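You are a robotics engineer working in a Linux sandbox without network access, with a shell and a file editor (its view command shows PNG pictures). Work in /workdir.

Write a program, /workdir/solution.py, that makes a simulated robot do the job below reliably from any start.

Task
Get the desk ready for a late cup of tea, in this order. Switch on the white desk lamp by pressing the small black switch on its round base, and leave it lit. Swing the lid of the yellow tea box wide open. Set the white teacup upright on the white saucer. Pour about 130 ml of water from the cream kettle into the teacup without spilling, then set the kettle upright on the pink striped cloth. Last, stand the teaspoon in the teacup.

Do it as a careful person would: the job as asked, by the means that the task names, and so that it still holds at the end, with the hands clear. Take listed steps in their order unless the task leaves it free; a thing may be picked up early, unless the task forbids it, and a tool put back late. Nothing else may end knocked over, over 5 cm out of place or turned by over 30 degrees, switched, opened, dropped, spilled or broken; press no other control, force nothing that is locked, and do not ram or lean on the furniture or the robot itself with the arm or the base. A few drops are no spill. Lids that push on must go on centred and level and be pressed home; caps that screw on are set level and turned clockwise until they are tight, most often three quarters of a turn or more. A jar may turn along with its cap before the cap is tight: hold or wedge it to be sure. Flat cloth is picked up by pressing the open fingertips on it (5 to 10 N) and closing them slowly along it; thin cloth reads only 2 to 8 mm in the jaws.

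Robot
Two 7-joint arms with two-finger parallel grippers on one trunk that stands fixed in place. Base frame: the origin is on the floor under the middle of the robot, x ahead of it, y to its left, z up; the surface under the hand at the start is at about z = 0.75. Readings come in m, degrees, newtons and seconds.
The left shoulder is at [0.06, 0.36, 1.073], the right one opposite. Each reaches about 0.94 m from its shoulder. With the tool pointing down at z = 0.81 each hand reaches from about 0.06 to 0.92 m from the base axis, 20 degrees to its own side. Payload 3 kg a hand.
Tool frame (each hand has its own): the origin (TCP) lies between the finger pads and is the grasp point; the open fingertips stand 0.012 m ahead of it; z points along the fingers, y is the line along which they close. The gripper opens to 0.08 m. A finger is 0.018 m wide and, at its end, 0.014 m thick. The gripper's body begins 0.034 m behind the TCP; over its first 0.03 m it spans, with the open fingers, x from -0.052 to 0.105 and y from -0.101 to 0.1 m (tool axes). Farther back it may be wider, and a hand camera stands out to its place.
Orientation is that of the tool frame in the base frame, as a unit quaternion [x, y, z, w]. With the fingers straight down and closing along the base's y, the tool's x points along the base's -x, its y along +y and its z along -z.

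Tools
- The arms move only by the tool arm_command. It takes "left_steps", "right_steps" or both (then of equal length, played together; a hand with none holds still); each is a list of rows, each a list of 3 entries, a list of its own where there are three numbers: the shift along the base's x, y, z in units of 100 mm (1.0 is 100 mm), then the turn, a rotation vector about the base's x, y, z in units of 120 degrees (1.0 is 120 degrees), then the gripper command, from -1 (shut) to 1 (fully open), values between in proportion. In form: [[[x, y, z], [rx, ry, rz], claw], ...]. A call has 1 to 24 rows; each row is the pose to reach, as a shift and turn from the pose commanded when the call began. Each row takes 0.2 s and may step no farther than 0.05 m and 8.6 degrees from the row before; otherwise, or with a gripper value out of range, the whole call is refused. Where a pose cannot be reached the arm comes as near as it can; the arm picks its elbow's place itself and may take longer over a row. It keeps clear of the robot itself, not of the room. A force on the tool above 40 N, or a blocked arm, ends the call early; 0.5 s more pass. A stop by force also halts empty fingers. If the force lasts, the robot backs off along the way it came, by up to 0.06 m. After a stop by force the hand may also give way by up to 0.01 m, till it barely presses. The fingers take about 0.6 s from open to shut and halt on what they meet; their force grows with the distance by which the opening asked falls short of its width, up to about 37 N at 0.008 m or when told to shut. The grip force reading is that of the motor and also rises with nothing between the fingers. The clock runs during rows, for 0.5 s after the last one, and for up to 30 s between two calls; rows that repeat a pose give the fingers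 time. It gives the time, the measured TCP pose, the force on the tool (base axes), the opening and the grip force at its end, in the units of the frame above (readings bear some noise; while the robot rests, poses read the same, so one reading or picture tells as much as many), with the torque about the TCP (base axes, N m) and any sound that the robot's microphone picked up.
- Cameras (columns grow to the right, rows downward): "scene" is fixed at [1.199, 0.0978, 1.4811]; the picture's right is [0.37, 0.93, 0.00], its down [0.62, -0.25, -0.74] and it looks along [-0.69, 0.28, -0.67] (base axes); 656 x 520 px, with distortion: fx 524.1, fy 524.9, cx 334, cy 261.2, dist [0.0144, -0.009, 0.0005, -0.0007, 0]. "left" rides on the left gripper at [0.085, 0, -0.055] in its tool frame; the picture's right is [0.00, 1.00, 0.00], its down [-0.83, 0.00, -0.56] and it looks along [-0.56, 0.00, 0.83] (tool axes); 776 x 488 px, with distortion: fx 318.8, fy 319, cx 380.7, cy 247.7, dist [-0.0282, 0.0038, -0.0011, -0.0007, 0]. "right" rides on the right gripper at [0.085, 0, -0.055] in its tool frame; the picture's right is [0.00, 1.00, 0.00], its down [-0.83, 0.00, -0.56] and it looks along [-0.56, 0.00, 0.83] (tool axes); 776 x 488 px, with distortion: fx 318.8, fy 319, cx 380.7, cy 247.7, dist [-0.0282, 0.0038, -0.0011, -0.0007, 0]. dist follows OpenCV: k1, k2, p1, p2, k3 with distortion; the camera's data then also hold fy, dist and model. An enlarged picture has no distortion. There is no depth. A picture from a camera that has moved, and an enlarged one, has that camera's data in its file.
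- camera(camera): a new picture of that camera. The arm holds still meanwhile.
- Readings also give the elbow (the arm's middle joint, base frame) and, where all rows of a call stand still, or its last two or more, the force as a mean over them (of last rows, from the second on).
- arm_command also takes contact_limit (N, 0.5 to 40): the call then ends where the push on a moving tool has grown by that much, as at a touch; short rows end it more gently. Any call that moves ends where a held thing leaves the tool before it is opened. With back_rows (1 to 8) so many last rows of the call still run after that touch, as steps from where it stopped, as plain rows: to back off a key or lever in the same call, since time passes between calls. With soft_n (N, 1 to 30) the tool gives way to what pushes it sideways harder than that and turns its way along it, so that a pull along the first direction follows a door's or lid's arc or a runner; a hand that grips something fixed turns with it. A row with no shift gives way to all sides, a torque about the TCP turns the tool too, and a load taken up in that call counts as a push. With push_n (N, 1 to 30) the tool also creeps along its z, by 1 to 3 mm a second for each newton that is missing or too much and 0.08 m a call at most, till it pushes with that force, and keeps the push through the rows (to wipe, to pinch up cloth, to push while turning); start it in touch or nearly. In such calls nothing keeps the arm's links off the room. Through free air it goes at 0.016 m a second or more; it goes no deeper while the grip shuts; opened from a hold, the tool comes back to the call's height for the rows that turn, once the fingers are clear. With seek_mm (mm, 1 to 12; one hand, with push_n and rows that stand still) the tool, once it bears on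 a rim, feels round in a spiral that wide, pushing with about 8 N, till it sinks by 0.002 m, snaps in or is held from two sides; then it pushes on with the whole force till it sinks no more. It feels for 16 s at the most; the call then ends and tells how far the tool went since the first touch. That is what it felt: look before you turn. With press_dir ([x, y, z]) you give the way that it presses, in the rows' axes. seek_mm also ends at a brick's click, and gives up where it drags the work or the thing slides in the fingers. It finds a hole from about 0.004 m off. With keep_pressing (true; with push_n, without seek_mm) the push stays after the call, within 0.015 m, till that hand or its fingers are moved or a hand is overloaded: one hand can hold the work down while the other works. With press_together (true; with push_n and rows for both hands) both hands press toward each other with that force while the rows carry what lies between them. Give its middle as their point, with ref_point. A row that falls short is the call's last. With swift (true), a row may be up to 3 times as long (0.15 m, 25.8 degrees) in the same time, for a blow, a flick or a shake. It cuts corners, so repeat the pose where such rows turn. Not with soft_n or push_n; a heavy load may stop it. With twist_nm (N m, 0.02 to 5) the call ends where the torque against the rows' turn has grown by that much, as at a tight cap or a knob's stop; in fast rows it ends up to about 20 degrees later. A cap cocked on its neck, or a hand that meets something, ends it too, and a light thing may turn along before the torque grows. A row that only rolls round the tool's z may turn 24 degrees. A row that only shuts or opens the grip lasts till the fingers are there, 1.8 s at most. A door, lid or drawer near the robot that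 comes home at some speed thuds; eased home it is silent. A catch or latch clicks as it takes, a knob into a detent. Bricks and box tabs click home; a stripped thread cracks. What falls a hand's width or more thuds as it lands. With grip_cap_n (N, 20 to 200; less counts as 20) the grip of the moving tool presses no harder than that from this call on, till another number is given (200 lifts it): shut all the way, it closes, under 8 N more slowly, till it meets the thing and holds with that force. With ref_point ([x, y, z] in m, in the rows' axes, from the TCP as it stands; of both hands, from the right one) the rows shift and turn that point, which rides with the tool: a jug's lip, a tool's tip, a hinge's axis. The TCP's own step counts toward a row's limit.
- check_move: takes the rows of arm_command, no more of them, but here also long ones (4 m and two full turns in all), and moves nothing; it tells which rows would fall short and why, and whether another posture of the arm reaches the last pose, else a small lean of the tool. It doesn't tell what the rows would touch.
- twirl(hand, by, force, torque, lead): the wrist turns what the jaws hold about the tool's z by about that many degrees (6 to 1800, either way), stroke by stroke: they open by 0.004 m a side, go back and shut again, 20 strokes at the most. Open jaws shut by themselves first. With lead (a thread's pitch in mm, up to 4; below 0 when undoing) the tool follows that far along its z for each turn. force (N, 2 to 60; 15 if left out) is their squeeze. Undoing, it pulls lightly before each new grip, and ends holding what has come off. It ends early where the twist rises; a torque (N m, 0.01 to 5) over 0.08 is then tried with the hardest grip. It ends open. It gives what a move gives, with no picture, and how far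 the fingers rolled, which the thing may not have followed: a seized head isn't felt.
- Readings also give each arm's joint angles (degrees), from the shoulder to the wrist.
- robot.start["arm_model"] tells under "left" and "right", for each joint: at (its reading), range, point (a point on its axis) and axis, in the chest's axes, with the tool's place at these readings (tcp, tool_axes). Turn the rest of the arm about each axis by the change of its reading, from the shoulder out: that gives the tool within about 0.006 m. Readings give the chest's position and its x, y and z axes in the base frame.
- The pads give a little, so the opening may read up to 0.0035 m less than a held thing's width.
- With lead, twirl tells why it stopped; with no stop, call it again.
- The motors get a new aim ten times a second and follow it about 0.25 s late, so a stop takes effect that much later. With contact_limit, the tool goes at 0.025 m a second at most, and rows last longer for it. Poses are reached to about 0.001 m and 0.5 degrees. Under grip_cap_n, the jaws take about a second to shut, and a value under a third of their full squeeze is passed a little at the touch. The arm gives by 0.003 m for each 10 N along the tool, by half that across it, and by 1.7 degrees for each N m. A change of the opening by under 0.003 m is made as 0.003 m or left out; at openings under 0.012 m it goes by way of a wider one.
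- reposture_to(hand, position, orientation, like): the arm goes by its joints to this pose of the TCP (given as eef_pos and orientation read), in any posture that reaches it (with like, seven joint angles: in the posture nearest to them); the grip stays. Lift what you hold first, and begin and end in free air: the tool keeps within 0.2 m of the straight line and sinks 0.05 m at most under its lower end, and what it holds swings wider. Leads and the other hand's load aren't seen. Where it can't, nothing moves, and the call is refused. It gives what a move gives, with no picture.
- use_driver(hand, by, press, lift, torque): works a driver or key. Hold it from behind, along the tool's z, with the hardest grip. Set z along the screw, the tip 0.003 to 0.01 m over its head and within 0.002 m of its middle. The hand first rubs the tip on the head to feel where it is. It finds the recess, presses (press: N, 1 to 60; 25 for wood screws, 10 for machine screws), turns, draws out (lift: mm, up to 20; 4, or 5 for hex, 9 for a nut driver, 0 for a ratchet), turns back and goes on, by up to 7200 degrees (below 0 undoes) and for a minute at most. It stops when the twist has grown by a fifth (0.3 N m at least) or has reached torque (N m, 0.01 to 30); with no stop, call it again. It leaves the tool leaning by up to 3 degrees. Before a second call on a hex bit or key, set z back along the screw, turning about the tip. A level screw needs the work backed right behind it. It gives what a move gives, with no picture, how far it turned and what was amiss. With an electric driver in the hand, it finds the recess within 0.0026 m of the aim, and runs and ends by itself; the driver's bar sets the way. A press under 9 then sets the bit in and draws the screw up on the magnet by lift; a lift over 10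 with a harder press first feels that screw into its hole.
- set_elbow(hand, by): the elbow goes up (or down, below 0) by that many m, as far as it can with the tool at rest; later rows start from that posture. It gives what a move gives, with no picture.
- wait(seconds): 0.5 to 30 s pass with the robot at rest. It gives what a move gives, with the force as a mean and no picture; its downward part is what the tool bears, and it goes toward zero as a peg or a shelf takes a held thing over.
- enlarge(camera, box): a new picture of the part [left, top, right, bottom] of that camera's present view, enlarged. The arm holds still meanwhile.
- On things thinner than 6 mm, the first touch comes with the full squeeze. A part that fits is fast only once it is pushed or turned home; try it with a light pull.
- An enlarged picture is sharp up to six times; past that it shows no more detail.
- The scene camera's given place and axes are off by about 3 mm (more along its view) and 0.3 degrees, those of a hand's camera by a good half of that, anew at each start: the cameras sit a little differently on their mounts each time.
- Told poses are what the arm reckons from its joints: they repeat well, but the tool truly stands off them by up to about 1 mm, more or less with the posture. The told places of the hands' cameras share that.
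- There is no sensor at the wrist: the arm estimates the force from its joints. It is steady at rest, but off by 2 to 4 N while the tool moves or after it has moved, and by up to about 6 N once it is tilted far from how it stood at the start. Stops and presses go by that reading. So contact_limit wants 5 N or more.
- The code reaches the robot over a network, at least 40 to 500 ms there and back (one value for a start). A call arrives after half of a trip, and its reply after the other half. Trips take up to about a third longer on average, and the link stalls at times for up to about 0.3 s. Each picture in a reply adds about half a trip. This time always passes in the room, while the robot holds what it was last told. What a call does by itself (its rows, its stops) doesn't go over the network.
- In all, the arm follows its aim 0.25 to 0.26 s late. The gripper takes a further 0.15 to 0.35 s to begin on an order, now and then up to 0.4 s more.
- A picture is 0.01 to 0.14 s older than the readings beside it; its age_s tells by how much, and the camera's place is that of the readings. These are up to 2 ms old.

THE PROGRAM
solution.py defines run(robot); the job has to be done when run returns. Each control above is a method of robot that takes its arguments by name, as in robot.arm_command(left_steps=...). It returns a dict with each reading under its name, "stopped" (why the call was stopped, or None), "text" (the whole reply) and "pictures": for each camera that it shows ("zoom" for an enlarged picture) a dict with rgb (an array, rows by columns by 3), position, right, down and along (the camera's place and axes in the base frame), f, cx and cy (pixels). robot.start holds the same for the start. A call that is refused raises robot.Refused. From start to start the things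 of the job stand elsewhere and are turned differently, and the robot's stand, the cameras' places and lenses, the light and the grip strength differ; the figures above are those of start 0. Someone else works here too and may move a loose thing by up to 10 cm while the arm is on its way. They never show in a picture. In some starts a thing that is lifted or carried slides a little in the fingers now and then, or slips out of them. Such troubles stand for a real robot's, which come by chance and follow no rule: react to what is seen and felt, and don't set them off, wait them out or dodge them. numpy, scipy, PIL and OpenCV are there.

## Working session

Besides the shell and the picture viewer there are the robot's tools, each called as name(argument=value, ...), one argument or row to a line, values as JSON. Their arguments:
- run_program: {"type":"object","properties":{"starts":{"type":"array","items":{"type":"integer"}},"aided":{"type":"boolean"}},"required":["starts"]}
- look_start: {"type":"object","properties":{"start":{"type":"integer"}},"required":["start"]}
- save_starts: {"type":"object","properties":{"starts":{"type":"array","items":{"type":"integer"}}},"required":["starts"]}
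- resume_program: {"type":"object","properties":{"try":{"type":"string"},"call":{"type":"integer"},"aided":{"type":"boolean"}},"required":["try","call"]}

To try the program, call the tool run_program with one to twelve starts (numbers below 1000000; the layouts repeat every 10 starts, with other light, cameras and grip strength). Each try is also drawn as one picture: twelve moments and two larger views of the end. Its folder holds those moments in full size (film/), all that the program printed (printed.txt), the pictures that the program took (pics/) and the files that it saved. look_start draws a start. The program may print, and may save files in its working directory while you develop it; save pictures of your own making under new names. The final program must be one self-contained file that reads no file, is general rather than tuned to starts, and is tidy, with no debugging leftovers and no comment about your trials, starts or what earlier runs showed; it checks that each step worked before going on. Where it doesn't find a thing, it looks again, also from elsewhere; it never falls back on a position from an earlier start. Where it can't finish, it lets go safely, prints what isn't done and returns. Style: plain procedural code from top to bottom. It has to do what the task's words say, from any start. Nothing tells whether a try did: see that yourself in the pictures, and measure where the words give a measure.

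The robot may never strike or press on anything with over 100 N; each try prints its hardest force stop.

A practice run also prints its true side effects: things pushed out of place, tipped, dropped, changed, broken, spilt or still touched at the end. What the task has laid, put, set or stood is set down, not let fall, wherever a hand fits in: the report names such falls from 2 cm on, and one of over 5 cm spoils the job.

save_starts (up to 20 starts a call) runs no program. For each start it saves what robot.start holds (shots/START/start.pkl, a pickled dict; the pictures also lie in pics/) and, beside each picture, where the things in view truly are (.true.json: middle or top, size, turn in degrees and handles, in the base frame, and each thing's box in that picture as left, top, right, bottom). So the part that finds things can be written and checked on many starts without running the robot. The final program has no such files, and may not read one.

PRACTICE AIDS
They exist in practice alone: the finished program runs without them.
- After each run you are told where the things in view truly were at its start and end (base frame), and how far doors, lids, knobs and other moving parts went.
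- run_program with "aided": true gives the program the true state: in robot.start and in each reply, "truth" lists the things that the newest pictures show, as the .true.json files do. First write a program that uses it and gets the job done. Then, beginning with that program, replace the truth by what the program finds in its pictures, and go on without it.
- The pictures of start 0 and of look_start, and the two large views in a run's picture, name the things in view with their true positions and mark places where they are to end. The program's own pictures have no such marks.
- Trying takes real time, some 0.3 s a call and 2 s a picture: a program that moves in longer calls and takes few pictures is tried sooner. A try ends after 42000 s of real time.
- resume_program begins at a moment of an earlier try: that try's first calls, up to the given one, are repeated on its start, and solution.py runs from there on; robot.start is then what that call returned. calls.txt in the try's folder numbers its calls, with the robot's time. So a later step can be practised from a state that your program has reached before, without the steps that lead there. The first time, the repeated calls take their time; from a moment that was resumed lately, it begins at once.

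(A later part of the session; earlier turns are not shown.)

run_program(
  starts=[10,11,13,14,15,16,17,18,19],
  aided=true,
)

```text
start 10: the program ran to its end; ended at 240 s after 135 calls; force stops 0; side effects: none; picture: runs/028_start10/film.png
truly, at the start (base frame, m): desk lamp switch middle [0.749, 0.585, 0.772], slid to -0.0 (shut 0.0, open 0.002); tea box lid middle [0.544, 0.445, 0.8], turned to -0.0 degrees (shut 0.0, open 115.0); teacup middle [0.436, 0.391, 0.781], turned 140.0 degrees; saucer middle [0.608, 0.269, 0.76], turned -45.0 degrees; kettle middle [0.373, 0.168, 0.848], turned 121.0 degrees; dish cloth middle [0.643, 0.007, 0.753], its own corners [[0.535, 0.008, 0.751], [0.539, 0.003, 0.753], [0.542, 0.006, 0.754], [0.543, 0.011, 0.756]], 27% lying open; teaspoon middle [0.778, 0.176, 0.757], turned 59.0 degrees; kettle lid middle [0.387, 0.144, 0.949], turned to -0.0 degrees (shut 0.0, open 82.0); kettle switch middle [0.444, 0.238, 0.772], turned to -0.0 degrees (shut 0.0, open 14.0)
truly, at the end (base frame, m): desk lamp switch middle [0.749, 0.585, 0.772], slid to -0.0 (shut 0.0, open 0.002); tea box lid middle [0.58, 0.48, 0.83], turned to 108.1 degrees (shut 0.0, open 115.0); teacup middle [0.597, 0.276, 0.787], turned 141.0 degrees; saucer middle [0.608, 0.269, 0.76], turned -45.0 degrees; kettle middle [0.645, -0.04, 0.852], turned -72.0 degrees; dish cloth middle [0.64, -0.004, 0.752], its own corners [[0.532, -0.012, 0.751], [0.537, -0.017, 0.753], [0.539, -0.013, 0.756], [0.54, -0.008, 0.759]], 27% lying open; teaspoon middle [0.589, 0.239, 0.812], turned 60.0 degrees
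truly, parts that move: desk lamp switch slides from 0 (shut) to 2 (open) mm: -0 at the start, -0 to 2 on the way, -0 at the end; tea box lid turns from 0 (shut) to 115 (open) degrees: -0 at the start, -0 to 108.1 on the way, 108.1 at the end; kettle lid turns from 0 (shut) to 82 (open) degrees: -0 at the start, -0 to -0 on the way, -0 at the end; kettle switch turns from 0 (shut) to 14 (open) degrees: -0 at the start, -0 to -0 on the way, 0 at the end; left desk drawer slides from 0 (shut) to 320 (open) mm: 0 at the start, 0 to 0 on the way, 0 at the end; scale power key slides from 0 (shut) to 2 (open) mm: -0 at the start, -0 to -0 on the way, -0 at the end; scale tare key slides from 0 (shut) to 2 (open) mm: -0 at the start, -0 to -0 on the way, -0 at the end
ot_top_z': [0.756, 0.818]}
  [187 s, 362 real] stand_spoon_in_cup
  plan get at the spoon left ease 0.40 cost 0.56
      ["left joints allow a turn about the tool's z of: [190.0, -280.0]"] F [-1.9  0.   2.2] off [-0.1  0.2 -0.1]
      ["left joints allow a turn about the tool's z of: [310.0, -60.0]", 'the left forearm leant on something, up to 24 N'] F [ 0.2 -0.7  0.2] off [1.1 1.8 2.2]
      ["left joints allow a turn about the tool's z of: [310.0, -60.0]", 'the left forearm leant on something, up to 22 N', "stopped in row 13 (left hand): the force on the tool changed by as much as was asked; the commanded pose now lies on the row's line, as far along as the tool got"] F [1.1 0.2 0.8] off [-1.  -0.   4.3]
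      ["left joints allow a turn about the tool's z of: [310.0, -60.0]"] F [0.5 0.5 0.8] off [-0.3 -0.1 -0.3]
      ["left joints allow a turn about the tool's z of: [310.0, -60.0]"] F [0.6 0.5 0.8] off [0.1 0.1 0.1]
      ["left joints allow a turn about the tool's z of: [310.0, -60.0]"] F [ 0.   1.6 -0.1] off [ 0.2 -1.2 -0.4]
  [216 s, 433 real] load spoon w 0.0066 F [ 0.   1.6 -0.1] T [-0.2   0.12 -0.1 ] believed [0.778 0.175 0.772] yaw 59 tilt 0 {'centre': [0.777, 0.176, 0.772], 'yaw': 59.0, 'tilt': 0, 'foot_top_z': [0.764, 0.78]}
  plan bring the spoon to the cup left ease 0.80 cost 0.25
      ["left joints allow a turn about the tool's z of: [300.0, -80.0]"] F [ 0.  -4.2  1. ] off [-0.3  0.1  0.2]
  [222 s, 442 real] load spoon w 0.0066 F [ 0.  -4.2  1. ] T [ 0.16  0.13 -0.2 ] believed [0.59  0.241 0.904] yaw 60 tilt 58 {'centre': [0.589, 0.242, 0.904], 'yaw': 59.0, 'tilt': 59, 'foot_top_z': [0.841, 0.967]}
      ["left joints allow a turn about the tool's z of: [300.0, -90.0]"] F [ 0.1 -4.2  1.7] off [-0.1  0.3 -0. ]
      ["left joints allow a turn about the tool's z of: [300.0, -90.0]"] F [ 0.1 -4.  -0.1] off [0.6 0.2 0. ]
      ["left joints allow a turn about the tool's z of: [300.0, -90.0]"] F [-0.9 -4.   0.1] off [0.  0.  0.1]
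      ["left joints allow a turn about the tool's z of: [300.0, -90.0]"] F [-0.8 -4.5 -0.8] off [-0.4  0.   0.4]
  [232 s, 454 real] spoon {'centre': [0.589, 0.239, 0.812], 'yaw': 60.0, 'tilt': 45, 'foot_top_z': [0.757, 0.867]} {'centre': [0.597, 0.276, 0.787], 'yaw': 141.0, 'tilt': 0, 'foot_top_z': [0.756, 0.818]}
  [239 s, 461 real]    after {'centre': [0.645, -0.04, 0.852], 'yaw': -72.0, 'tilt': 1, 'foot_top_z': [0.752, 0.952]} {'centre': [0.597, 0.276, 0.787], 'yaw': 141.0, 'tilt': 0, 'foot_top_z': [0.756, 0.818]}

start 11: the program ran to its end; ended at 367 s after 165 calls; force stops 0; side effects: none; picture: runs/028_start11/film.png
truly, at the start (base frame, m): desk lamp switch middle [0.893, -0.216, 0.772], slid to -0.0 (shut 0.0, open 0.002); tea box lid middle [0.649, -0.17, 0.8], turned to -0.0 degrees (shut 0.0, open 115.0); teacup middle [0.412, -0.163, 0.781], turned -86.0 degrees; saucer middle [0.57, -0.34, 0.76], turned -90.0 degrees; kettle middle [0.359, -0.367, 0.848], turned 177.0 degrees; dish cloth middle [0.41, -0.55, 0.753], its own corners [[0.334, -0.473, 0.751], [0.333, -0.48, 0.753], [0.337, -0.479, 0.754], [0.341, -0.476, 0.756]], 27% lying open; teaspoon middle [0.616, -0.496, 0.757], turned -8.0 degrees; kettle lid middle [0.387, -0.369, 0.949], turned to -0.0 degrees (shut 0.0, open 82.0); kettle switch middle [0.34, -0.27, 0.772], turned to -0.0 degrees (shut 0.0, open 14.0); scale power key middle [0.588, -0.604, 0.766], slid to -0.0 (shut 0.0, open 0.002)
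truly, at the end (base frame, m): desk lamp switch middle [0.893, -0.216, 0.772], slid to -0.0 (shut 0.0, open 0.002); tea box lid middle [0.698, -0.17, 0.829], turned to 110.9 degrees (shut 0.0, open 115.0); teacup middle [0.571, -0.352, 0.787], turned -88.0 degrees; saucer middle [0.57, -0.34, 0.76], turned -90.0 degrees; kettle middle [0.385, -0.532, 0.852], turned 149.0 degrees; dish cloth middle [0.41, -0.549, 0.752], its own corners [[0.333, -0.474, 0.751], [0.332, -0.481, 0.753], [0.336, -0.48, 0.756], [0.34, -0.478, 0.759]], 27% lying open; teaspoon middle [0.602, -0.353, 0.812], turned 156.0 degrees; kettle lid middle [0.409, -0.547, 0.953], turned to -0.0 degrees (shut 0.0, open 82.0)
truly, parts that move: desk lamp switch slides from 0 (shut) to 2 (open) mm: -0 at the start, -0 to 2 on the way, -0 at the end; tea box lid turns from 0 (shut) to 115 (open) degrees: -0 at the start, -0 to 110.9 on the way, 110.9 at the end; kettle lid turns from 0 (shut) to 82 (open) degrees: -0 at the start, -0 to -0 on the way, -0 at the end; kettle switch turns from 0 (shut) to 14 (open) degrees: -0 at the start, -0 to -0 on the way, 0 at the end; scale power key slides from 0 (shut) to 2 (open) mm: -0 at the start, -0 to -0 on the way, -0 at the end; scale tare key slides from 0 (shut) to 2 (open) mm: -0 at the start, -0 to -0 on the way, -0 at the end
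]
      ["right joints allow a turn about the tool's z of: [210.0, -110.0]"] F [ 0.  -0.5  0.2] off [-1.1  0.3 -0.5]
  plan get at the spoon right ease 0.59 cost 0.44
      ["right joints allow a turn about the tool's z of: [280.0, -190.0]"] F [-1.3 -1.2  0.7] off [-0.2  0.1  0.2]
      ["right joints allow a turn about the tool's z of: [300.0, -50.0]"] F [-0.7 -1.3  0.5] off [ 0.8 -0.1  0.1]
      ["right joints allow a turn about the tool's z of: [280.0, -50.0]", "stopped in row 12 (right hand): the force on the tool changed by as much as was asked; the commanded pose now lies on the row's line, as far along as the tool got"] F [-0.7 -1.4  0.9] off [0.  0.2 4.3]
      ["right joints allow a turn about the tool's z of: [280.0, -50.0]"] F [-0.1 -1.9  0.7] off [ 0.1  0.  -0.5]
      ["right joints allow a turn about the tool's z of: [280.0, -50.0]"] F [ 0.  -1.8  0.6] off [0.1 0.1 0. ]
      ["right joints allow a turn about the tool's z of: [300.0, -50.0]"] F [ 0.  -0.2  0.9] off [-0.8  0.   0.2]
  [340 s, 544 real] load spoon w 0.0066 F [ 0.  -0.2  0.9] T [ 0.08 -0.15 -0.09] believed [ 0.392 -0.365  0.772] yaw -143 tilt 0 {'centre': [0.392, -0.365, 0.772], 'yaw': -144.0, 'tilt': 0, 'foot_top_z': [0.765, 0.779]}
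  plan bring the spoon to the cup right ease 0.80 cost 0.32
      ["right joints allow a turn about the tool's z of: [210.0, -150.0]"] F [-0.9  1.  -0.7] off [-0.1  1.1 -0.5]
  [348 s, 553 real] load spoon w 0.0066 F [-0.9  1.  -0.7] T [ 0.18 -0.03 -0.08] believed [ 0.6   -0.351  0.903] yaw 158 tilt 58 {'centre': [0.6, -0.35, 0.904], 'yaw': 157.0, 'tilt': 58, 'foot_top_z': [0.841, 0.966]}
      ["right joints allow a turn about the tool's z of: [210.0, -160.0]"] F [-1.6  1.  -0.1] off [-0.3 -0.9  0. ]
      ["right joints allow a turn about the tool's z of: [210.0, -150.0]"] F [-0.7  0.6  0.2] off [-0.   0.2  0.2]
      ["right joints allow a turn about the tool's z of: [210.0, -150.0]"] F [-0.7  0.6  0.5] off [-0.1  0.1  0. ]
      ["right joints allow a turn about the tool's z of: [210.0, -150.0]"] F [-0.8  0.6  0.6] off [ 0.1 -0.4 -0.2]
  [359 s, 564 real] spoon {'centre': [0.602, -0.353, 0.812], 'yaw': 156.0, 'tilt': 45, 'foot_top_z': [0.758, 0.867]} {'centre': [0.571, -0.352, 0.787], 'yaw': -88.0, 'tilt': 0, 'foot_top_z': [0.756, 0.818]}
  [366 s, 570 real]    after {'centre': [0.385, -0.532, 0.852], 'yaw': 149.0, 'tilt': 0, 'foot_top_z': [0.753, 0.951]} {'centre': [0.571, -0.352, 0.787], 'yaw': -88.0, 'tilt': 0, 'foot_top_z': [0.756, 0.818]}

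start 13: the program ran to its end; ended at 283 s after 153 calls; force stops 0; side effects: none; picture: runs/028_start13/film.png
truly, at the start (base frame, m): desk lamp switch middle [0.943, -0.216, 0.772], slid to -0.0 (shut 0.0, open 0.002); tea box lid middle [0.699, -0.17, 0.8], turned to -0.0 degrees (shut 0.0, open 115.0); teacup middle [0.333, -0.147, 0.781], turned 69.0 degrees; saucer middle [0.62, -0.34, 0.76], turned -90.0 degrees; kettle middle [0.441, -0.34, 0.848], turned 0.0 degrees; dish cloth middle [0.46, -0.55, 0.753], its own corners [[0.384, -0.473, 0.751], [0.383, -0.48, 0.753], [0.387, -0.479, 0.754], [0.391, -0.476, 0.756]], 27% lying open; teaspoon middle [0.618, -0.494, 0.757], turned 32.0 degrees; kettle lid middle [0.413, -0.339, 0.949], turned to -0.0 degrees (shut 0.0, open 82.0); kettle switch middle [0.465, -0.437, 0.772], turned to -0.0 degrees (shut 0.0, open 14.0); scale power key middle [0.638, -0.604, 0.766], slid to -0.0 (shut 0.0, open 0.002); scale tare key middle [0.623, -0.715, 0.766], slid to -0.0 (shut 0.0, open 0.002)
truly, at the end (base frame, m): desk lamp switch middle [0.943, -0.216, 0.772], slid to -0.0 (shut 0.0, open 0.002); tea box lid middle [0.749, -0.17, 0.829], turned to 111.7 degrees (shut 0.0, open 115.0); teacup middle [0.631, -0.333, 0.787], turned 30.0 degrees; saucer middle [0.62, -0.34, 0.76], turned -90.0 degrees; kettle middle [0.429, -0.553, 0.852], turned 178.0 degrees; dish cloth middle [0.454, -0.55, 0.752], its own corners [[0.379, -0.473, 0.751], [0.378, -0.479, 0.753], [0.382, -0.479, 0.754], [0.386, -0.476, 0.757]], 27% lying open; teaspoon middle [0.615, -0.37, 0.81], turned 80.0 degrees; kettle lid middle [0.457, -0.555, 0.953], turned to -0.0 degrees (shut 0.0, open 82.0)
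truly, parts that move: desk lamp switch slides from 0 (shut) to 2 (open) mm: -0 at the start, -0 to 2 on the way, -0 at the end; tea box lid turns from 0 (shut) to 115 (open) degrees: -0 at the start, -0 to 111.7 on the way, 111.7 at the end; kettle lid turns from 0 (shut) to 82 (open) degrees: -0 at the start, -0 to -0 on the way, -0 at the end; kettle switch turns from 0 (shut) to 14 (open) degrees: -0 at the start, -0 to -0 on the way, 0 at the end; scale power key slides from 0 (shut) to 2 (open) mm: -0 at the start, -0 to -0 on the way, -0 at the end; scale tare key slides from 0 (shut) to 2 (open) mm: -0 at the start, -0 to -0 on the way, -0 at the end; left desk drawer slides from 0 (shut) to 320 (open) mm: 0 at the start, 0 to 0 on the way, 0 at the end
 0.1] off [0.2 0.  0. ]
      ["right joints allow a turn about the tool's z of: [300.0, -20.0]"] F [-0.5 -1.2  0.1] off [-0.9  0.1  0.1]
  plan get at the spoon right ease 0.64 cost 0.64
      ["right joints allow a turn about the tool's z of: [280.0, -190.0]"] F [0.5 0.3 0.6] off [ 0.1  0.  -0.1]
      ["right joints allow a turn about the tool's z of: [250.0, -70.0]"] F [-0.4  0.2 -0.3] off [-0.3  0.6  0.2]
      ["right joints allow a turn about the tool's z of: [250.0, -70.0]", "stopped in row 13 (right hand): the force on the tool changed by as much as was asked; the commanded pose now lies on the row's line, as far along as the tool got"] F [-0.8 -0.7  0.1] off [0.5 0.5 4.4]
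      ["right joints allow a turn about the tool's z of: [250.0, -70.0]"] F [-1.  -0.7  0.1] off [ 0.   0.  -0.8]
      ["right joints allow a turn about the tool's z of: [250.0, -70.0]"] F [-1.2 -0.4 -0.3] off [-0.2 -0.3  0.1]
      ["right joints allow a turn about the tool's z of: [250.0, -180.0]"] F [-0.6  0.9 -0.1] off [ 0.1 -0.1  0.4]
  [260 s, 444 real] load spoon w 0.0065 F [-0.6  0.9 -0.1] T [-0.17 -0.22 -0.41] believed [ 0.41  -0.34   0.772] yaw 77 tilt 0 {'centre': [0.41, -0.34, 0.772], 'yaw': 77.0, 'tilt': 0, 'foot_top_z': [0.765, 0.779]}
  plan bring the spoon to the cup right ease 0.60 cost 0.27
      ["right joints allow a turn about the tool's z of: [210.0, -160.0]"] F [0.  0.1 0.5] off [-0.6  0.2 -0.1]
  [266 s, 453 real] load spoon w 0.0065 F [0.  0.1 0.5] T [-0.09  0.08 -0.13] believed [ 0.612 -0.37   0.904] yaw 77 tilt 58 {'centre': [0.612, -0.371, 0.904], 'yaw': 77.0, 'tilt': 58, 'foot_top_z': [0.841, 0.967]}
      ["right joints allow a turn about the tool's z of: [210.0, -160.0]"] F [-0.2 -2.  -0.1] off [ 0.5 -0.3 -0.3]
      ["right joints allow a turn about the tool's z of: [210.0, -160.0]"] F [ 0.3 -1.7  0. ] off [0.3 0.1 1. ]
      ["right joints allow a turn about the tool's z of: [210.0, -160.0]"] F [ 0.3 -1.7  0.3] off [0.  0.  0.1]
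      ["right joints allow a turn about the tool's z of: [210.0, -160.0]"] F [ 0.2 -1.2 -0.3] off [-0.6 -0.5 -0.2]
  [276 s, 463 real] spoon {'centre': [0.615, -0.37, 0.81], 'yaw': 80.0, 'tilt': 44, 'foot_top_z': [0.756, 0.865]} {'centre': [0.631, -0.333, 0.787], 'yaw': 30.0, 'tilt': 0, 'foot_top_z': [0.756, 0.818]}
  [283 s, 470 real]    after {'centre': [0.429, -0.553, 0.852], 'yaw': 178.0, 'tilt': 0, 'foot_top_z': [0.753, 0.951]} {'centre': [0.631, -0.333, 0.787], 'yaw': 30.0, 'tilt': 0, 'foot_top_z': [0.756, 0.818]}

start 14: the program ran to its end; ended at 250 s after 138 calls; force stops 0; side effects: none; picture: runs/028_start14/film.png
truly, at the start (base frame, m): desk lamp switch middle [0.893, -0.166, 0.772], slid to -0.0 (shut 0.0, open 0.002); tea box lid middle [0.649, -0.12, 0.8], turned to -0.0 degrees (shut 0.0, open 115.0); teacup middle [0.362, -0.096, 0.781], turned -161.0 degrees; saucer middle [0.57, -0.29, 0.76], turned -90.0 degrees; kettle middle [0.345, -0.289, 0.848], turned 21.0 degrees; dish cloth middle [0.41, -0.5, 0.753], its own corners [[0.334, -0.423, 0.751], [0.333, -0.43, 0.753], [0.337, -0.429, 0.754], [0.341, -0.426, 0.756]], 27% lying open; teaspoon middle [0.615, -0.468, 0.757], turned 6.0 degrees; kettle lid middle [0.319, -0.298, 0.949], turned to -0.0 degrees (shut 0.0, open 82.0); kettle switch middle [0.402, -0.37, 0.772], turned to -0.0 degrees (shut 0.0, open 14.0); tea box middle [0.65, -0.12, 0.774], turned -90.0 degrees; scale power key middle [0.588, -0.554, 0.766], slid to -0.0 (shut 0.0, open 0.002)
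truly, at the end (base frame, m): desk lamp switch middle [0.893, -0.166, 0.772], slid to -0.0 (shut 0.0, open 0.002); tea box lid middle [0.698, -0.12, 0.829], turned to 113.4 degrees (shut 0.0, open 115.0); teacup middle [0.574, -0.301, 0.787], turned -75.0 degrees; saucer middle [0.57, -0.29, 0.76], turned -90.0 degrees; kettle middle [0.384, -0.484, 0.852], turned 152.0 degrees; dish cloth middle [0.41, -0.5, 0.752], its own corners [[0.334, -0.424, 0.751], [0.333, -0.431, 0.753], [0.338, -0.43, 0.757], [0.342, -0.427, 0.76]], 27% lying open; teaspoon middle [0.317, -0.3, 0.757], turned 5.0 degrees; kettle lid middle [0.408, -0.498, 0.953], turned to -0.0 degrees (shut 0.0, open 82.0)
truly, parts that move: desk lamp switch slides from 0 (shut) to 2 (open) mm: -0 at the start, -0 to 2 on the way, -0 at the end; tea box lid turns from 0 (shut) to 115 (open) degrees: -0 at the start, -0 to 113.4 on the way, 113.4 at the end; kettle lid turns from 0 (shut) to 82 (open) degrees: -0 at the start, -0 to -0 on the way, -0 at the end; kettle switch turns from 0 (shut) to 14 (open) degrees: -0 at the start, -0 to -0 on the way, 0 at the end; scale power key slides from 0 (shut) to 2 (open) mm: -0 at the start, -0 to -0 on the way, -0 at the end; scale tare key slides from 0 (shut) to 2 (open) mm: -0 at the start, -0 to -0 on the way, -0 at the end
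 tool's z of: [130.0, -200.0]"] F [-2.3 -1.1 -1.2] off [ 0.3 -0.3  1.5]
      ["right joints allow a turn about the tool's z of: [130.0, -250.0]"] F [-5.1  1.6 -1.7] off [-0.8 -0.2 -6.7]
  [178 s, 356 real]    after {'centre': [0.384, -0.484, 0.852], 'yaw': 152.0, 'tilt': 0, 'foot_top_z': [0.754, 0.95]} {'centre': [0.574, -0.301, 0.787], 'yaw': -75.0, 'tilt': 0, 'foot_top_z': [0.756, 0.818]}
  [178 s, 356 real] stand_spoon_in_cup
  plan get at the spoon right ease 0.21 cost 0.33
      ["right joints allow a turn about the tool's z of: [280.0, -190.0]"] F [-1.2  0.1 -1.2] off [-0.1  0.   0.2]
      ["right joints allow a turn about the tool's z of: [350.0, -50.0]"] F [-0.3 -0.3  0.4] off [0.5 0.6 0.3]
      ["right joints allow a turn about the tool's z of: [350.0, -50.0]", "stopped in row 12 (right hand): the force on the tool changed by as much as was asked; the commanded pose now lies on the row's line, as far along as the tool got"] F [-1.2  1.4  0.8] off [0.1 0.2 5.1]
      ["right joints allow a turn about the tool's z of: [350.0, -50.0]"] F [-1.2  0.6  0.6] off [ 0.2  0.  -0.5]
      ["right joints allow a turn about the tool's z of: [350.0, -50.0]"] F [-1.3  0.7  0.6] off [ 0.   0.  -0.1]
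      ["right joints allow a turn about the tool's z of: [340.0, -30.0]"] F [-1.4  0.   1.2] off [ 0.1 -0.6 -0.8]
  [216 s, 403 real] load spoon w 0.0065 F [-1.4  0.   1.2] T [ 0.09 -0.17  0.2 ] believed [ 0.316 -0.301  0.764] yaw 6 tilt 0 {'centre': [0.316, -0.301, 0.765], 'yaw': 5.0, 'tilt': 0, 'foot_top_z': [0.758, 0.772]}
      ["right joints allow a turn about the tool's z of: [340.0, -80.0]", "stopped in row 8 (right hand): the force on the tool changed by as much as was asked; the commanded pose now lies on the row's line, as far along as the tool got"] F [-1.6  0.3  0.4] off [0.5 0.5 4.7]
      ["right joints allow a turn about the tool's z of: [340.0, -80.0]"] F [-1.7  0.3  0.7] off [0.1 0.  0. ]
      ["right joints allow a turn about the tool's z of: [290.0, -30.0]"] F [-1.7  0.6 -1. ] off [-0.4 -0.4  0.2]
  plan get at the spoon left ease 0.62 cost 0.60
      ["left joints allow a turn about the tool's z of: [320.0, -310.0]"] F [0.5 0.9 0.2] off [-0.4  0.2  0.1]
FAILED the left arm could not change its posture (it found no way there; nothing moved)
  [250 s, 443 real]    after {'centre': [0.384, -0.484, 0.852], 'yaw': 152.0, 'tilt': 0, 'foot_top_z': [0.754, 0.95]} {'centre': [0.574, -0.301, 0.787], 'yaw': -75.0, 'tilt': 0, 'foot_top_z': [0.756, 0.818]}

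start 15: the program ran to its end; ended at 234 s after 137 calls; force stops 0; side effects: none; picture: runs/028_start15/film.png
truly, at the start (base frame, m): desk lamp switch middle [0.749, 0.585, 0.772], slid to -0.0 (shut 0.0, open 0.002); tea box lid middle [0.544, 0.445, 0.8], turned to -0.0 degrees (shut 0.0, open 115.0); teacup middle [0.319, 0.197, 0.781], turned -134.0 degrees; saucer middle [0.608, 0.269, 0.76], turned -45.0 degrees; kettle middle [0.482, 0.142, 0.848], turned 45.0 degrees; dish cloth middle [0.643, 0.007, 0.753], its own corners [[0.535, 0.008, 0.751], [0.539, 0.002, 0.753], [0.542, 0.006, 0.754], [0.543, 0.011, 0.756]], 27% lying open; teaspoon middle [0.768, 0.191, 0.757], turned 35.0 degrees; kettle lid middle [0.462, 0.123, 0.949], turned to -0.0 degrees (shut 0.0, open 82.0); kettle switch middle [0.567, 0.091, 0.772], turned to -0.0 degrees (shut 0.0, open 14.0)
truly, at the end (base frame, m): desk lamp switch middle [0.749, 0.585, 0.772], slid to -0.0 (shut 0.0, open 0.002); tea box lid middle [0.579, 0.48, 0.829], turned to 112.8 degrees (shut 0.0, open 115.0); teacup middle [0.617, 0.262, 0.787], turned -47.0 degrees; saucer middle [0.608, 0.269, 0.76], turned -45.0 degrees; kettle middle [0.615, 0.018, 0.852], turned 157.0 degrees; dish cloth middle [0.646, 0.006, 0.752], its own corners [[0.538, 0.006, 0.751], [0.542, 0.001, 0.753], [0.544, 0.005, 0.756], [0.545, 0.009, 0.759]], 27% lying open; teaspoon middle [0.58, 0.253, 0.812], turned 34.0 degrees
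truly, parts that move: desk lamp switch slides from 0 (shut) to 2 (open) mm: -0 at the start, -0 to 2 on the way, -0 at the end; tea box lid turns from 0 (shut) to 115 (open) degrees: -0 at the start, -0 to 112.8 on the way, 112.8 at the end; kettle lid turns from 0 (shut) to 82 (open) degrees: -0 at the start, -0 to -0 on the way, -0 at the end; kettle switch turns from 0 (shut) to 14 (open) degrees: -0 at the start, -0 to -0 on the way, 0 at the end; left desk drawer slides from 0 (shut) to 320 (open) mm: 0 at the start, 0 to 0 on the way, 0 at the end; scale power key slides from 0 (shut) to 2 (open) mm: -0 at the start, -0 to -0 on the way, -0 at the end; scale tare key slides from 0 (shut) to 2 (open) mm: -0 at the start, -0 to -0 on the way, -0 at the end
57.0, 'tilt': 0, 'foot_top_z': [0.754, 0.95]} {'centre': [0.617, 0.262, 0.787], 'yaw': -47.0, 'tilt': 0, 'foot_top_z': [0.756, 0.818]}
  [186 s, 348 real] stand_spoon_in_cup
  plan get at the spoon left ease 0.66 cost 0.55
      ["left joints allow a turn about the tool's z of: [190.0, -280.0]"] F [0.4 0.1 0. ] off [ 0.7 -0.1  1. ]
      ["left joints allow a turn about the tool's z of: [280.0, -90.0]"] F [0.3 0.2 0.6] off [-1.   0.4  0.2]
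      ["left joints allow a turn about the tool's z of: [280.0, -90.0]", "stopped in row 13 (left hand): the force on the tool changed by as much as was asked; the commanded pose now lies on the row's line, as far along as the tool got"] F [0.  0.4 0.2] off [ 0.4 -0.6  5.3]
      ["left joints allow a turn about the tool's z of: [280.0, -90.0]"] F [0.5 0.3 0.3] off [ 0.1  0.2 -0.6]
      ["left joints allow a turn about the tool's z of: [280.0, -90.0]"] F [0.5 0.3 0.3] off [ 0.   0.  -0.1]
      ["left joints allow a turn about the tool's z of: [280.0, -90.0]"] F [-1.1 -0.2 -1.1] off [-0.5  0.1  0.5]
  [211 s, 377 real] load spoon w 0.0065 F [-1.1 -0.2 -1.1] T [ 0.06 -0.08 -0.13] believed [0.768 0.191 0.772] yaw 35 tilt 0 {'centre': [0.767, 0.192, 0.773], 'yaw': 35.0, 'tilt': 1, 'foot_top_z': [0.765, 0.78]}
  plan bring the spoon to the cup left ease 0.80 cost 0.24
      ["left joints allow a turn about the tool's z of: [290.0, -100.0]"] F [0.9 1.6 0.6] off [ 0.  -0.4 -0. ]
  [217 s, 386 real] load spoon w 0.0065 F [0.9 1.6 0.6] T [-0.04  0.09 -0.09] believed [0.582 0.253 0.904] yaw 35 tilt 58 {'centre': [0.583, 0.253, 0.905], 'yaw': 35.0, 'tilt': 58, 'foot_top_z': [0.842, 0.968]}
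      ["left joints allow a turn about the tool's z of: [280.0, -100.0]"] F [ 0.8  0.5 -0.4] off [0.5 0.6 0.2]
      ["left joints allow a turn about the tool's z of: [280.0, -100.0]"] F [ 3.2  0.5 -0.5] off [-0.3 -0.  -0.6]
      ["left joints allow a turn about the tool's z of: [280.0, -100.0]"] F [ 3.2  0.3 -0.3] off [0.  0.  0.1]
      ["left joints allow a turn about the tool's z of: [280.0, -100.0]"] F [1.9 1.3 0.2] off [-0.2  0.1  0.1]
  [227 s, 399 real] spoon {'centre': [0.58, 0.253, 0.812], 'yaw': 34.0, 'tilt': 45, 'foot_top_z': [0.758, 0.866]} {'centre': [0.617, 0.262, 0.787], 'yaw': -47.0, 'tilt': 0, 'foot_top_z': [0.756, 0.818]}
  [234 s, 408 real]    after {'centre': [0.615, 0.018, 0.852], 'yaw': 157.0, 'tilt': 0, 'foot_top_z': [0.754, 0.95]} {'centre': [0.617, 0.262, 0.787], 'yaw': -47.0, 'tilt': 0, 'foot_top_z': [0.756, 0.818]}

start 16: the program ran to its end; ended at 257 s after 127 calls; force stops 0; side effects: none; picture: runs/028_start16/film.png
truly, at the start (base frame, m): desk lamp switch middle [0.893, -0.166, 0.772], slid to -0.0 (shut 0.0, open 0.002); tea box lid middle [0.649, -0.12, 0.8], turned to -0.0 degrees (shut 0.0, open 115.0); teacup middle [0.452, -0.094, 0.781], turned -145.0 degrees; saucer middle [0.57, -0.29, 0.76], turned -90.0 degrees; kettle middle [0.391, -0.29, 0.848], turned 0.0 degrees; dish cloth middle [0.41, -0.5, 0.753], its own corners [[0.334, -0.423, 0.751], [0.333, -0.43, 0.753], [0.337, -0.429, 0.754], [0.341, -0.426, 0.756]], 27% lying open; teaspoon middle [0.615, -0.45, 0.757], turned -21.0 degrees; kettle lid middle [0.363, -0.289, 0.949], turned to -0.0 degrees (shut 0.0, open 82.0); kettle switch middle [0.415, -0.387, 0.772], turned to -0.0 degrees (shut 0.0, open 14.0); tea box middle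 [0.65, -0.12, 0.774], turned -90.0 degrees
truly, at the end (base frame, m): desk lamp switch middle [0.893, -0.166, 0.772], slid to -0.0 (shut 0.0, open 0.002); tea box lid middle [0.66, -0.121, 0.808], turned to 16.4 degrees (shut 0.0, open 115.0); teacup middle [0.568, -0.303, 0.787], turned -103.0 degrees; saucer middle [0.57, -0.29, 0.76], turned -90.0 degrees; kettle middle [0.397, -0.531, 0.852], turned -123.0 degrees; dish cloth middle [0.411, -0.499, 0.752], its own corners [[0.335, -0.423, 0.751], [0.334, -0.429, 0.753], [0.338, -0.429, 0.754], [0.342, -0.426, 0.757]], 26% lying open; teaspoon middle [0.539, -0.277, 0.812], turned -22.0 degrees; kettle lid middle [0.413, -0.51, 0.953], turned to -0.0 degrees (shut 0.0, open 82.0)
truly, parts that move: desk lamp switch slides from 0 (shut) to 2 (open) mm: -0 at the start, -0 to 1.8 on the way, -0 at the end; tea box lid turns from 0 (shut) to 115 (open) degrees: -0 at the start, -0 to 16.4 on the way, 16.4 at the end; kettle lid turns from 0 (shut) to 82 (open) degrees: -0 at the start, -0 to -0 on the way, -0 at the end; kettle switch turns from 0 (shut) to 14 (open) degrees: -0 at the start, -0 to -0 on the way, 0 at the end; scale power key slides from 0 (shut) to 2 (open) mm: -0 at the start, -0 to -0 on the way, -0 at the end; scale tare key slides from 0 (shut) to 2 (open) mm: -0 at the start, -0 to -0 on the way, -0 at the end
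{'centre': [0.568, -0.303, 0.787], 'yaw': -103.0, 'tilt': 0, 'foot_top_z': [0.756, 0.818]}
  [207 s, 378 real] stand_spoon_in_cup
  plan get at the spoon right ease 0.76 cost 0.55
      ["right joints allow a turn about the tool's z of: [280.0, -190.0]"] F [ 0.5 -1.8 -0.7] off [ 0.3 -0.2 -0.1]
      ["right joints allow a turn about the tool's z of: [150.0, -260.0]"] F [0.5 0.6 0.8] off [0.2 0.3 0.3]
      ["right joints allow a turn about the tool's z of: [150.0, -260.0]", "stopped in row 14 (right hand): the force on the tool changed by as much as was asked; the commanded pose now lies on the row's line, as far along as the tool got"] F [0.4 0.  0.5] off [0.3 0.5 4.2]
      ["right joints allow a turn about the tool's z of: [150.0, -260.0]"] F [1.3 0.7 0.6] off [-0.3 -0.5  0. ]
      ["right joints allow a turn about the tool's z of: [150.0, -260.0]"] F [1.4 0.9 0.6] off [0.1 0.1 0.1]
      ["right joints allow a turn about the tool's z of: [150.0, -260.0]"] F [-0.1 -0.9 -1.5] off [-0.1  0.  -0.2]
  [232 s, 405 real] load spoon w 0.0066 F [-0.1 -0.9 -1.5] T [ 0.14  0.07 -0.03] believed [ 0.615 -0.45   0.772] yaw -21 tilt 0 {'centre': [0.615, -0.45, 0.772], 'yaw': -21.0, 'tilt': 0, 'foot_top_z': [0.765, 0.779]}
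  plan bring the spoon to the cup right ease 0.80 cost 0.25
      ["right joints allow a turn about the tool's z of: [140.0, -230.0]"] F [ 0.4 -1.1  1. ] off [ 0.6 -0.2  0.4]
  [239 s, 416 real] load spoon w 0.0066 F [ 0.4 -1.1  1. ] T [ 0.29  0.06 -0.06] believed [ 0.542 -0.279  0.904] yaw -22 tilt 58 {'centre': [0.542, -0.279, 0.904], 'yaw': -22.0, 'tilt': 58, 'foot_top_z': [0.841, 0.967]}
      ["right joints allow a turn about the tool's z of: [130.0, -270.0]"] F [-2.5 -1.6  0.4] off [-0.8  0.1 -0.9]
      ["right joints allow a turn about the tool's z of: [130.0, -270.0]"] F [-1.8 -1.1  0.8] off [ 0.4 -0.1  0.3]
      ["right joints allow a turn about the tool's z of: [130.0, -270.0]"] F [-1.6 -1.1  1. ] off [0. 0. 0.]
      ["right joints allow a turn about the tool's z of: [130.0, -230.0]"] F [-2.  -1.2 -1.4] off [-0.6 -0.2  0.5]
  [250 s, 431 real] spoon {'centre': [0.539, -0.277, 0.812], 'yaw': -22.0, 'tilt': 45, 'foot_top_z': [0.758, 0.867]} {'centre': [0.568, -0.303, 0.787], 'yaw': -103.0, 'tilt': 0, 'foot_top_z': [0.756, 0.818]}
  [256 s, 438 real]    after {'centre': [0.397, -0.531, 0.852], 'yaw': -123.0, 'tilt': 1, 'foot_top_z': [0.752, 0.951]} {'centre': [0.568, -0.303, 0.787], 'yaw': -103.0, 'tilt': 0, 'foot_top_z': [0.756, 0.818]}

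start 17: the program ran to its end; ended at 130 s after 69 calls; force stops 0; side effects: none; picture: runs/028_start17/film.png
truly, at the start (base frame, m): desk lamp switch middle [0.893, -0.167, 0.772], slid to -0.0 (shut 0.0, open 0.002); tea box lid middle [0.649, -0.12, 0.8], turned to -0.0 degrees (shut 0.0, open 115.0); teacup middle [0.382, -0.112, 0.781], turned -133.0 degrees; saucer middle [0.593, -0.262, 0.76], turned -180.0 degrees; kettle middle [0.322, -0.332, 0.848], turned 179.0 degrees; dish cloth middle [0.41, -0.5, 0.753], its own corners [[0.334, -0.423, 0.751], [0.333, -0.43, 0.753], [0.337, -0.429, 0.754], [0.341, -0.426, 0.756]], 27% lying open; teaspoon middle [0.568, -0.475, 0.757], turned 168.0 degrees; kettle lid middle [0.35, -0.333, 0.949], turned to -0.0 degrees (shut 0.0, open 82.0); kettle switch middle [0.3, -0.235, 0.772], turned to -0.0 degrees (shut 0.0, open 14.0); scale power key middle [0.588, -0.554, 0.766], slid to -0.0 (shut 0.0, open 0.002)
truly, at the end (base frame, m): desk lamp switch middle [0.893, -0.167, 0.772], slid to -0.0 (shut 0.0, open 0.002); tea box lid middle [0.698, -0.12, 0.829], turned to 112.2 degrees (shut 0.0, open 115.0); teacup middle [0.305, -0.108, 0.781], turned -133.0 degrees; saucer middle [0.593, -0.262, 0.76], turned -180.0 degrees; kettle middle [0.322, -0.332, 0.848], turned 179.0 degrees; dish cloth middle [0.41, -0.5, 0.753], its own corners [[0.334, -0.423, 0.751], [0.333, -0.43, 0.753], [0.337, -0.429, 0.754], [0.341, -0.426, 0.756]], 27% lying open; teaspoon middle [0.568, -0.475, 0.757], turned 168.0 degrees; kettle lid middle [0.35, -0.333, 0.949], turned to -0.0 degrees (shut 0.0, open 82.0)
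truly, parts that move: desk lamp switch slides from 0 (shut) to 2 (open) mm: -0 at the start, -0 to 1.8 on the way, -0 at the end; tea box lid turns from 0 (shut) to 115 (open) degrees: -0 at the start, -0 to 112.2 on the way, 112.2 at the end; kettle lid turns from 0 (shut) to 82 (open) degrees: -0 at the start, -0 to -0 on the way, -0 at the end; kettle switch turns from 0 (shut) to 14 (open) degrees: -0 at the start, -0 to -0 on the way, -0 at the end; scale power key slides from 0 (shut) to 2 (open) mm: -0 at the start, -0 to -0 on the way, -0 at the end
off [-0.2 -0.1  0.1]
      ["left joints allow a turn about the tool's z of: [120.0, -280.0]"] F [-0.3 -2.9  0.7] off [0.3 0.5 0.3]
      ["left joints allow a turn about the tool's z of: [120.0, -280.0]"] F [ 0.6 -0.8  0.7] off [-0.1  0.2 -0.5]
      ["left joints allow a turn about the tool's z of: [100.0, -280.0]"] F [ 0.3 -1.9 -0.6] off [-0.   0.5  0.1]
      ["left joints allow a turn about the tool's z of: [110.0, -280.0]"] F [ 0.   0.3 -1.9] off [-0.6 -0.4 -0. ]
  [63 s, 84 real] lid {'centre': [0.698, -0.12, 0.829], 'now': 112.2} {'centre': [0.657, -0.12, 0.774], 'yaw': -90.0, 'tilt': 0, 'foot_top_z': [0.75, 0.799]}
  [71 s, 93 real]    after {'centre': [0.322, -0.332, 0.848], 'yaw': 179.0, 'tilt': 0, 'foot_top_z': [0.75, 0.946]} {'centre': [0.382, -0.112, 0.781], 'yaw': -133.0, 'tilt': 0, 'foot_top_z': [0.75, 0.812]}
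  [71 s, 93 real] set_cup_on_saucer
  plan get at the cup right ease 1.00 cost 0.37
      ["right joints allow a turn about the tool's z of: [280.0, -190.0]"] F [1.2 0.4 0.4] off [0.  0.1 0. ]
      ["right joints allow a turn about the tool's z of: [190.0, -220.0]"] F [ 1.2 -0.3  2.1] off [-0.   0.7 -0.1]
      ["right joints allow a turn about the tool's z of: [190.0, -220.0]"] F [ 1.3 -0.3  2. ] off [ 0.  -0.1  0.1]
      ["right joints allow a turn about the tool's z of: [190.0, -220.0]"] F [ 1.3 -0.3  2.1] off [0. 0. 0.]
FAILED the fingers missed the cup
      ["right joints allow a turn about the tool's z of: [160.0, -170.0]"] F [ 1.  -0.2  0.5] off [-0.1 -0.5 -0.6]
  [98 s, 130 real]    after {'centre': [0.322, -0.332, 0.848], 'yaw': 179.0, 'tilt': 0, 'foot_top_z': [0.75, 0.946]} {'centre': [0.305, -0.108, 0.781], 'yaw': -133.0, 'tilt': 0, 'foot_top_z': [0.75, 0.812]}
  [98 s, 130 real] pour_and_rest
  plan get at the kettle left ease 0.71 cost 0.17
      ["left joints allow a turn about the tool's z of: [170.0, -310.0]"] F [-0.2 -1.  -0.9] off [-0.1  0.   0. ]
FAILED the left arm could not change its posture (it found no way there; nothing moved)
  [122 s, 171 real]    after {'centre': [0.322, -0.332, 0.848], 'yaw': 179.0, 'tilt': 0, 'foot_top_z': [0.75, 0.946]} {'centre': [0.305, -0.108, 0.781], 'yaw': -133.0, 'tilt': 0, 'foot_top_z': [0.75, 0.812]}
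  [122 s, 171 real] stand_spoon_in_cup
FAILED no way to get at the spoon
  [122 s, 186 real]    after {'centre': [0.322, -0.332, 0.848], 'yaw': 179.0, 'tilt': 0, 'foot_top_z': [0.75, 0.946]} {'centre': [0.305, -0.108, 0.781], 'yaw': -133.0, 'tilt': 0, 'foot_top_z': [0.75, 0.812]}

start 18: the program ran to its end; ended at 258 s after 126 calls; force stops 0; side effects: none; picture: runs/028_start18/film.png
truly, at the start (base frame, m): desk lamp switch middle [0.893, -0.117, 0.772], slid to -0.0 (shut 0.0, open 0.002); tea box lid middle [0.649, -0.07, 0.8], turned to -0.0 degrees (shut 0.0, open 115.0); teacup middle [0.516, -0.038, 0.781], turned 2.0 degrees; saucer middle [0.57, -0.24, 0.76], turned -90.0 degrees; kettle middle [0.338, -0.106, 0.848], turned 80.0 degrees; dish cloth middle [0.41, -0.45, 0.753], its own corners [[0.334, -0.373, 0.751], [0.333, -0.38, 0.753], [0.337, -0.379, 0.754], [0.341, -0.376, 0.756]], 27% lying open; teaspoon middle [0.604, -0.439, 0.757], turned 170.0 degrees; kettle lid middle [0.333, -0.134, 0.949], turned to -0.0 degrees (shut 0.0, open 82.0); kettle switch middle [0.438, -0.099, 0.772], turned to -0.0 degrees (shut 0.0, open 14.0); tea box middle [0.65, -0.07, 0.774], turned -90.0 degrees; scale power key middle [0.588, -0.504, 0.766], slid to -0.0 (shut 0.0, open 0.002)
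truly, at the end (base frame, m): desk lamp switch middle [0.893, -0.117, 0.772], slid to -0.0 (shut 0.0, open 0.002); tea box lid middle [0.699, -0.07, 0.83], turned to 108.2 degrees (shut 0.0, open 115.0); teacup middle [0.583, -0.24, 0.787], turned 1.0 degrees; saucer middle [0.57, -0.24, 0.76], turned -90.0 degrees; kettle middle [0.39, -0.425, 0.852], turned 144.0 degrees; dish cloth middle [0.41, -0.45, 0.752], its own corners [[0.334, -0.373, 0.751], [0.333, -0.38, 0.753], [0.337, -0.379, 0.756], [0.341, -0.377, 0.759]], 27% lying open; teaspoon middle [0.602, -0.246, 0.811], turned 170.0 degrees; kettle lid middle [0.412, -0.443, 0.953], turned to -0.0 degrees (shut 0.0, open 82.0)
truly, parts that move: desk lamp switch slides from 0 (shut) to 2 (open) mm: -0 at the start, -0 to 1.6 on the way, -0 at the end; tea box lid turns from 0 (shut) to 115 (open) degrees: -0 at the start, -0 to 108.2 on the way, 108.2 at the end; kettle lid turns from 0 (shut) to 82 (open) degrees: -0 at the start, -0 to -0 on the way, -0 at the end; kettle switch turns from 0 (shut) to 14 (open) degrees: -0 at the start, -0 to -0 on the way, 0 at the end; scale power key slides from 0 (shut) to 2 (open) mm: -0 at the start, -0 to -0 on the way, -0 at the end; scale tare key slides from 0 (shut) to 2 (open) mm: -0 at the start, -0 to -0 on the way, -0 at the end
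.951]} {'centre': [0.583, -0.24, 0.787], 'yaw': 1.0, 'tilt': 0, 'foot_top_z': [0.756, 0.818]}
  [208 s, 359 real] stand_spoon_in_cup
  plan get at the spoon right ease 1.00 cost 0.39
      ["right joints allow a turn about the tool's z of: [290.0, -180.0]"] F [ 0.1 -1.5  1.4] off [0.  0.  0.1]
      ["right joints allow a turn about the tool's z of: [330.0, -60.0]"] F [-0.7 -1.   0.6] off [-0.2 -0.8  0.3]
      ["right joints allow a turn about the tool's z of: [330.0, -60.0]", "stopped in row 13 (right hand): the force on the tool changed by as much as was asked; the commanded pose now lies on the row's line, as far along as the tool got"] F [ 0.3 -0.6 -1. ] off [-0.3 -0.1  4. ]
      ["right joints allow a turn about the tool's z of: [330.0, -60.0]"] F [-0.5 -1.9 -0.6] off [-0.2  0.1 -0.2]
      ["right joints allow a turn about the tool's z of: [330.0, -60.0]"] F [-0.5 -1.9 -0.5] off [ 0.   0.  -0.1]
      ["right joints allow a turn about the tool's z of: [330.0, -60.0]"] F [-0.9  0.   0.1] off [ 0.3  0.1 -0.2]
  [233 s, 385 real] load spoon w 0.0068 F [-0.9  0.   0.1] T [-0.02 -0.3  -0.09] believed [ 0.604 -0.439  0.772] yaw 170 tilt 0 {'centre': [0.604, -0.439, 0.772], 'yaw': 170.0, 'tilt': 0, 'foot_top_z': [0.765, 0.779]}
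  plan bring the spoon to the cup right ease 0.80 cost 0.30
      ["right joints allow a turn about the tool's z of: [170.0, -220.0]"] F [1.5 0.2 3.2] off [-0.   0.   0.4]
  [240 s, 395 real] load spoon w 0.0068 F [1.5 0.2 3.2] T [ 0.32  0.33 -0.01] believed [ 0.601 -0.246  0.904] yaw 170 tilt 58 {'centre': [0.602, -0.246, 0.904], 'yaw': 171.0, 'tilt': 59, 'foot_top_z': [0.84, 0.968]}
      ["right joints allow a turn about the tool's z of: [160.0, -230.0]"] F [ 2.3 -0.1  3. ] off [0.3 0.2 0.1]
      ["right joints allow a turn about the tool's z of: [210.0, -220.0]"] F [ 1.8 -0.2  1.6] off [ 0.3 -0.2  0. ]
      ["right joints allow a turn about the tool's z of: [210.0, -220.0]"] F [ 1.9 -0.1  2. ] off [-0.1  0.   0. ]
      ["right joints allow a turn about the tool's z of: [160.0, -170.0]"] F [1.5 1.3 2.5] off [ 0.2 -0.  -0.1]
  [251 s, 410 real] spoon {'centre': [0.602, -0.246, 0.811], 'yaw': 170.0, 'tilt': 44, 'foot_top_z': [0.757, 0.865]} {'centre': [0.583, -0.24, 0.787], 'yaw': 1.0, 'tilt': 0, 'foot_top_z': [0.756, 0.818]}
  [257 s, 418 real]    after {'centre': [0.39, -0.425, 0.852], 'yaw': 144.0, 'tilt': 0, 'foot_top_z': [0.753, 0.951]} {'centre': [0.583, -0.24, 0.787], 'yaw': 1.0, 'tilt': 0, 'foot_top_z': [0.756, 0.818]}

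start 19: the program ran to its end; ended at 185 s after 105 calls; force stops 0; side effects: none; picture: runs/028_start19/film.png
truly, at the start (base frame, m): desk lamp switch middle [0.893, -0.166, 0.772], slid to -0.0 (shut 0.0, open 0.002); tea box lid middle [0.649, -0.12, 0.8], turned to -0.0 degrees (shut 0.0, open 115.0); teacup middle [0.39, -0.129, 0.781], turned -96.0 degrees; saucer middle [0.57, -0.29, 0.76], turned -90.0 degrees; kettle middle [0.391, -0.29, 0.848], turned 0.0 degrees; dish cloth middle [0.41, -0.5, 0.753], its own corners [[0.334, -0.423, 0.751], [0.333, -0.43, 0.753], [0.337, -0.429, 0.754], [0.341, -0.426, 0.756]], 27% lying open; teaspoon middle [0.59, -0.411, 0.757], turned -5.0 degrees; kettle lid middle [0.363, -0.289, 0.949], turned to -0.0 degrees (shut 0.0, open 82.0); kettle switch middle [0.415, -0.387, 0.772], turned to -0.0 degrees (shut 0.0, open 14.0); tea box middle [0.65, -0.12, 0.774], turned -90.0 degrees; scale power key middle [0.588, -0.554, 0.766], slid to -0.0 (shut 0.0, open 0.002); desk lamp middle [0.89, -0.081, 0.978], turned -145.0 degrees
truly, at the end (base frame, m): desk lamp switch middle [0.893, -0.166, 0.772], slid to -0.0 (shut 0.0, open 0.002); tea box lid middle [0.698, -0.12, 0.829], turned to 111.6 degrees (shut 0.0, open 115.0); teacup middle [0.569, -0.302, 0.787], turned -95.0 degrees; saucer middle [0.57, -0.29, 0.76], turned -90.0 degrees; kettle middle [0.396, -0.528, 0.852], turned -122.0 degrees; dish cloth middle [0.409, -0.501, 0.752], its own corners [[0.334, -0.424, 0.751], [0.333, -0.431, 0.753], [0.337, -0.43, 0.755], [0.341, -0.427, 0.757]], 27% lying open; teaspoon middle [0.59, -0.411, 0.757], turned -5.0 degrees; kettle lid middle [0.411, -0.506, 0.953], turned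 to -0.0 degrees (shut 0.0, open 82.0)
truly, parts that move: desk lamp switch slides from 0 (shut) to 2 (open) mm: -0 at the start, -0 to 1.3 on the way, -0 at the end; tea box lid turns from 0 (shut) to 115 (open) degrees: -0 at the start, -0 to 111.6 on the way, 111.6 at the end; kettle lid turns from 0 (shut) to 82 (open) degrees: -0 at the start, -0 to -0 on the way, -0 at the end; kettle switch turns from 0 (shut) to 14 (open) degrees: -0 at the start, -0 to -0 on the way, 0 at the end; scale power key slides from 0 (shut) to 2 (open) mm: -0 at the start, -0 to -0 on the way, -0 at the end
0.956], 'yaw': -124.0, 'tilt': 46, 'foot_top_z': [0.808, 1.105]}
      ["right joints allow a turn about the tool's z of: [130.0, -340.0]"] F [  2.9   1.9 -11.3] off [-0.5  0.9 -0.9]
  [154 s, 227 real] load kettle w 0.0227 F [  2.9   1.9 -11.3] T [-0.18  0.08  0.48] believed [ 0.486 -0.432  0.912] yaw -120 tilt 50 {'centre': [0.487, -0.433, 0.914], 'yaw': -123.0, 'tilt': 50, 'foot_top_z': [0.766, 1.062]}
      ["right joints allow a turn about the tool's z of: [150.0, -280.0]"] F [  3.9   1.9 -13.5] off [-0.5 -0.2  0.1]
  [157 s, 234 real] load kettle w 0.0227 F [  3.9   1.9 -13.5] T [-0.24  0.3   0.5 ] believed [ 0.485 -0.434  0.954] yaw -120 tilt 46 {'centre': [0.486, -0.435, 0.956], 'yaw': -122.0, 'tilt': 46, 'foot_top_z': [0.808, 1.103]}
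  plan bring the kettle to the cloth right ease 1.00 cost 0.04
      ["right joints allow a turn about the tool's z of: [150.0, -280.0]"] F [  3.3   1.  -11.8] off [-0.2  0.   0. ]
  [160 s, 240 real] load kettle w 0.0227 F [  3.3   1.  -11.8] T [-0.23  0.24  0.49] believed [ 0.446 -0.439  0.947] yaw -120 tilt 46 {'centre': [0.447, -0.44, 0.948], 'yaw': -123.0, 'tilt': 46, 'foot_top_z': [0.8, 1.096]}
      ["right joints allow a turn about the tool's z of: [140.0, -280.0]"] F [  4.1   2.3 -12.1] off [ 0.7 -0.2  0.5]
      ["right joints allow a turn about the tool's z of: [140.0, -280.0]", "stopped in row 12 (right hand): the force on the tool changed by as much as was asked; the commanded pose now lies on the row's line, as far along as the tool got"] F [ 4.1  2.2 -8.6] off [ 0.   0.3 10.9]
      ["right joints allow a turn about the tool's z of: [180.0, -280.0]"] F [ 4.1  3.8 -5.1] off [-0.3  0.3 -0.6]
      ["right joints allow a turn about the tool's z of: [180.0, -280.0]"] F [ 4.4  4.3 -3.7] off [-0.1 -0.2  0.6]
      ["right joints allow a turn about the tool's z of: [180.0, -280.0]"] F [4.2 3.1 0.2] off [0.  0.  0.1]
      ["right joints allow a turn about the tool's z of: [170.0, -280.0]"] F [3.  3.1 2.3] off [ 0.   0.4 -0.5]
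  [182 s, 361 real]    after {'centre': [0.396, -0.528, 0.852], 'yaw': -122.0, 'tilt': 1, 'foot_top_z': [0.752, 0.951]} {'centre': [0.569, -0.302, 0.787], 'yaw': -95.0, 'tilt': 0, 'foot_top_z': [0.756, 0.818]}
  [182 s, 361 real] stand_spoon_in_cup
FAILED no way to get at the spoon
  [185 s, 367 real]    after {'centre': [0.396, -0.528, 0.852], 'yaw': -122.0, 'tilt': 1, 'foot_top_z': [0.752, 0.951]} {'centre': [0.569, -0.302, 0.787], 'yaw': -95.0, 'tilt': 0, 'foot_top_z': [0.756, 0.818]}
```

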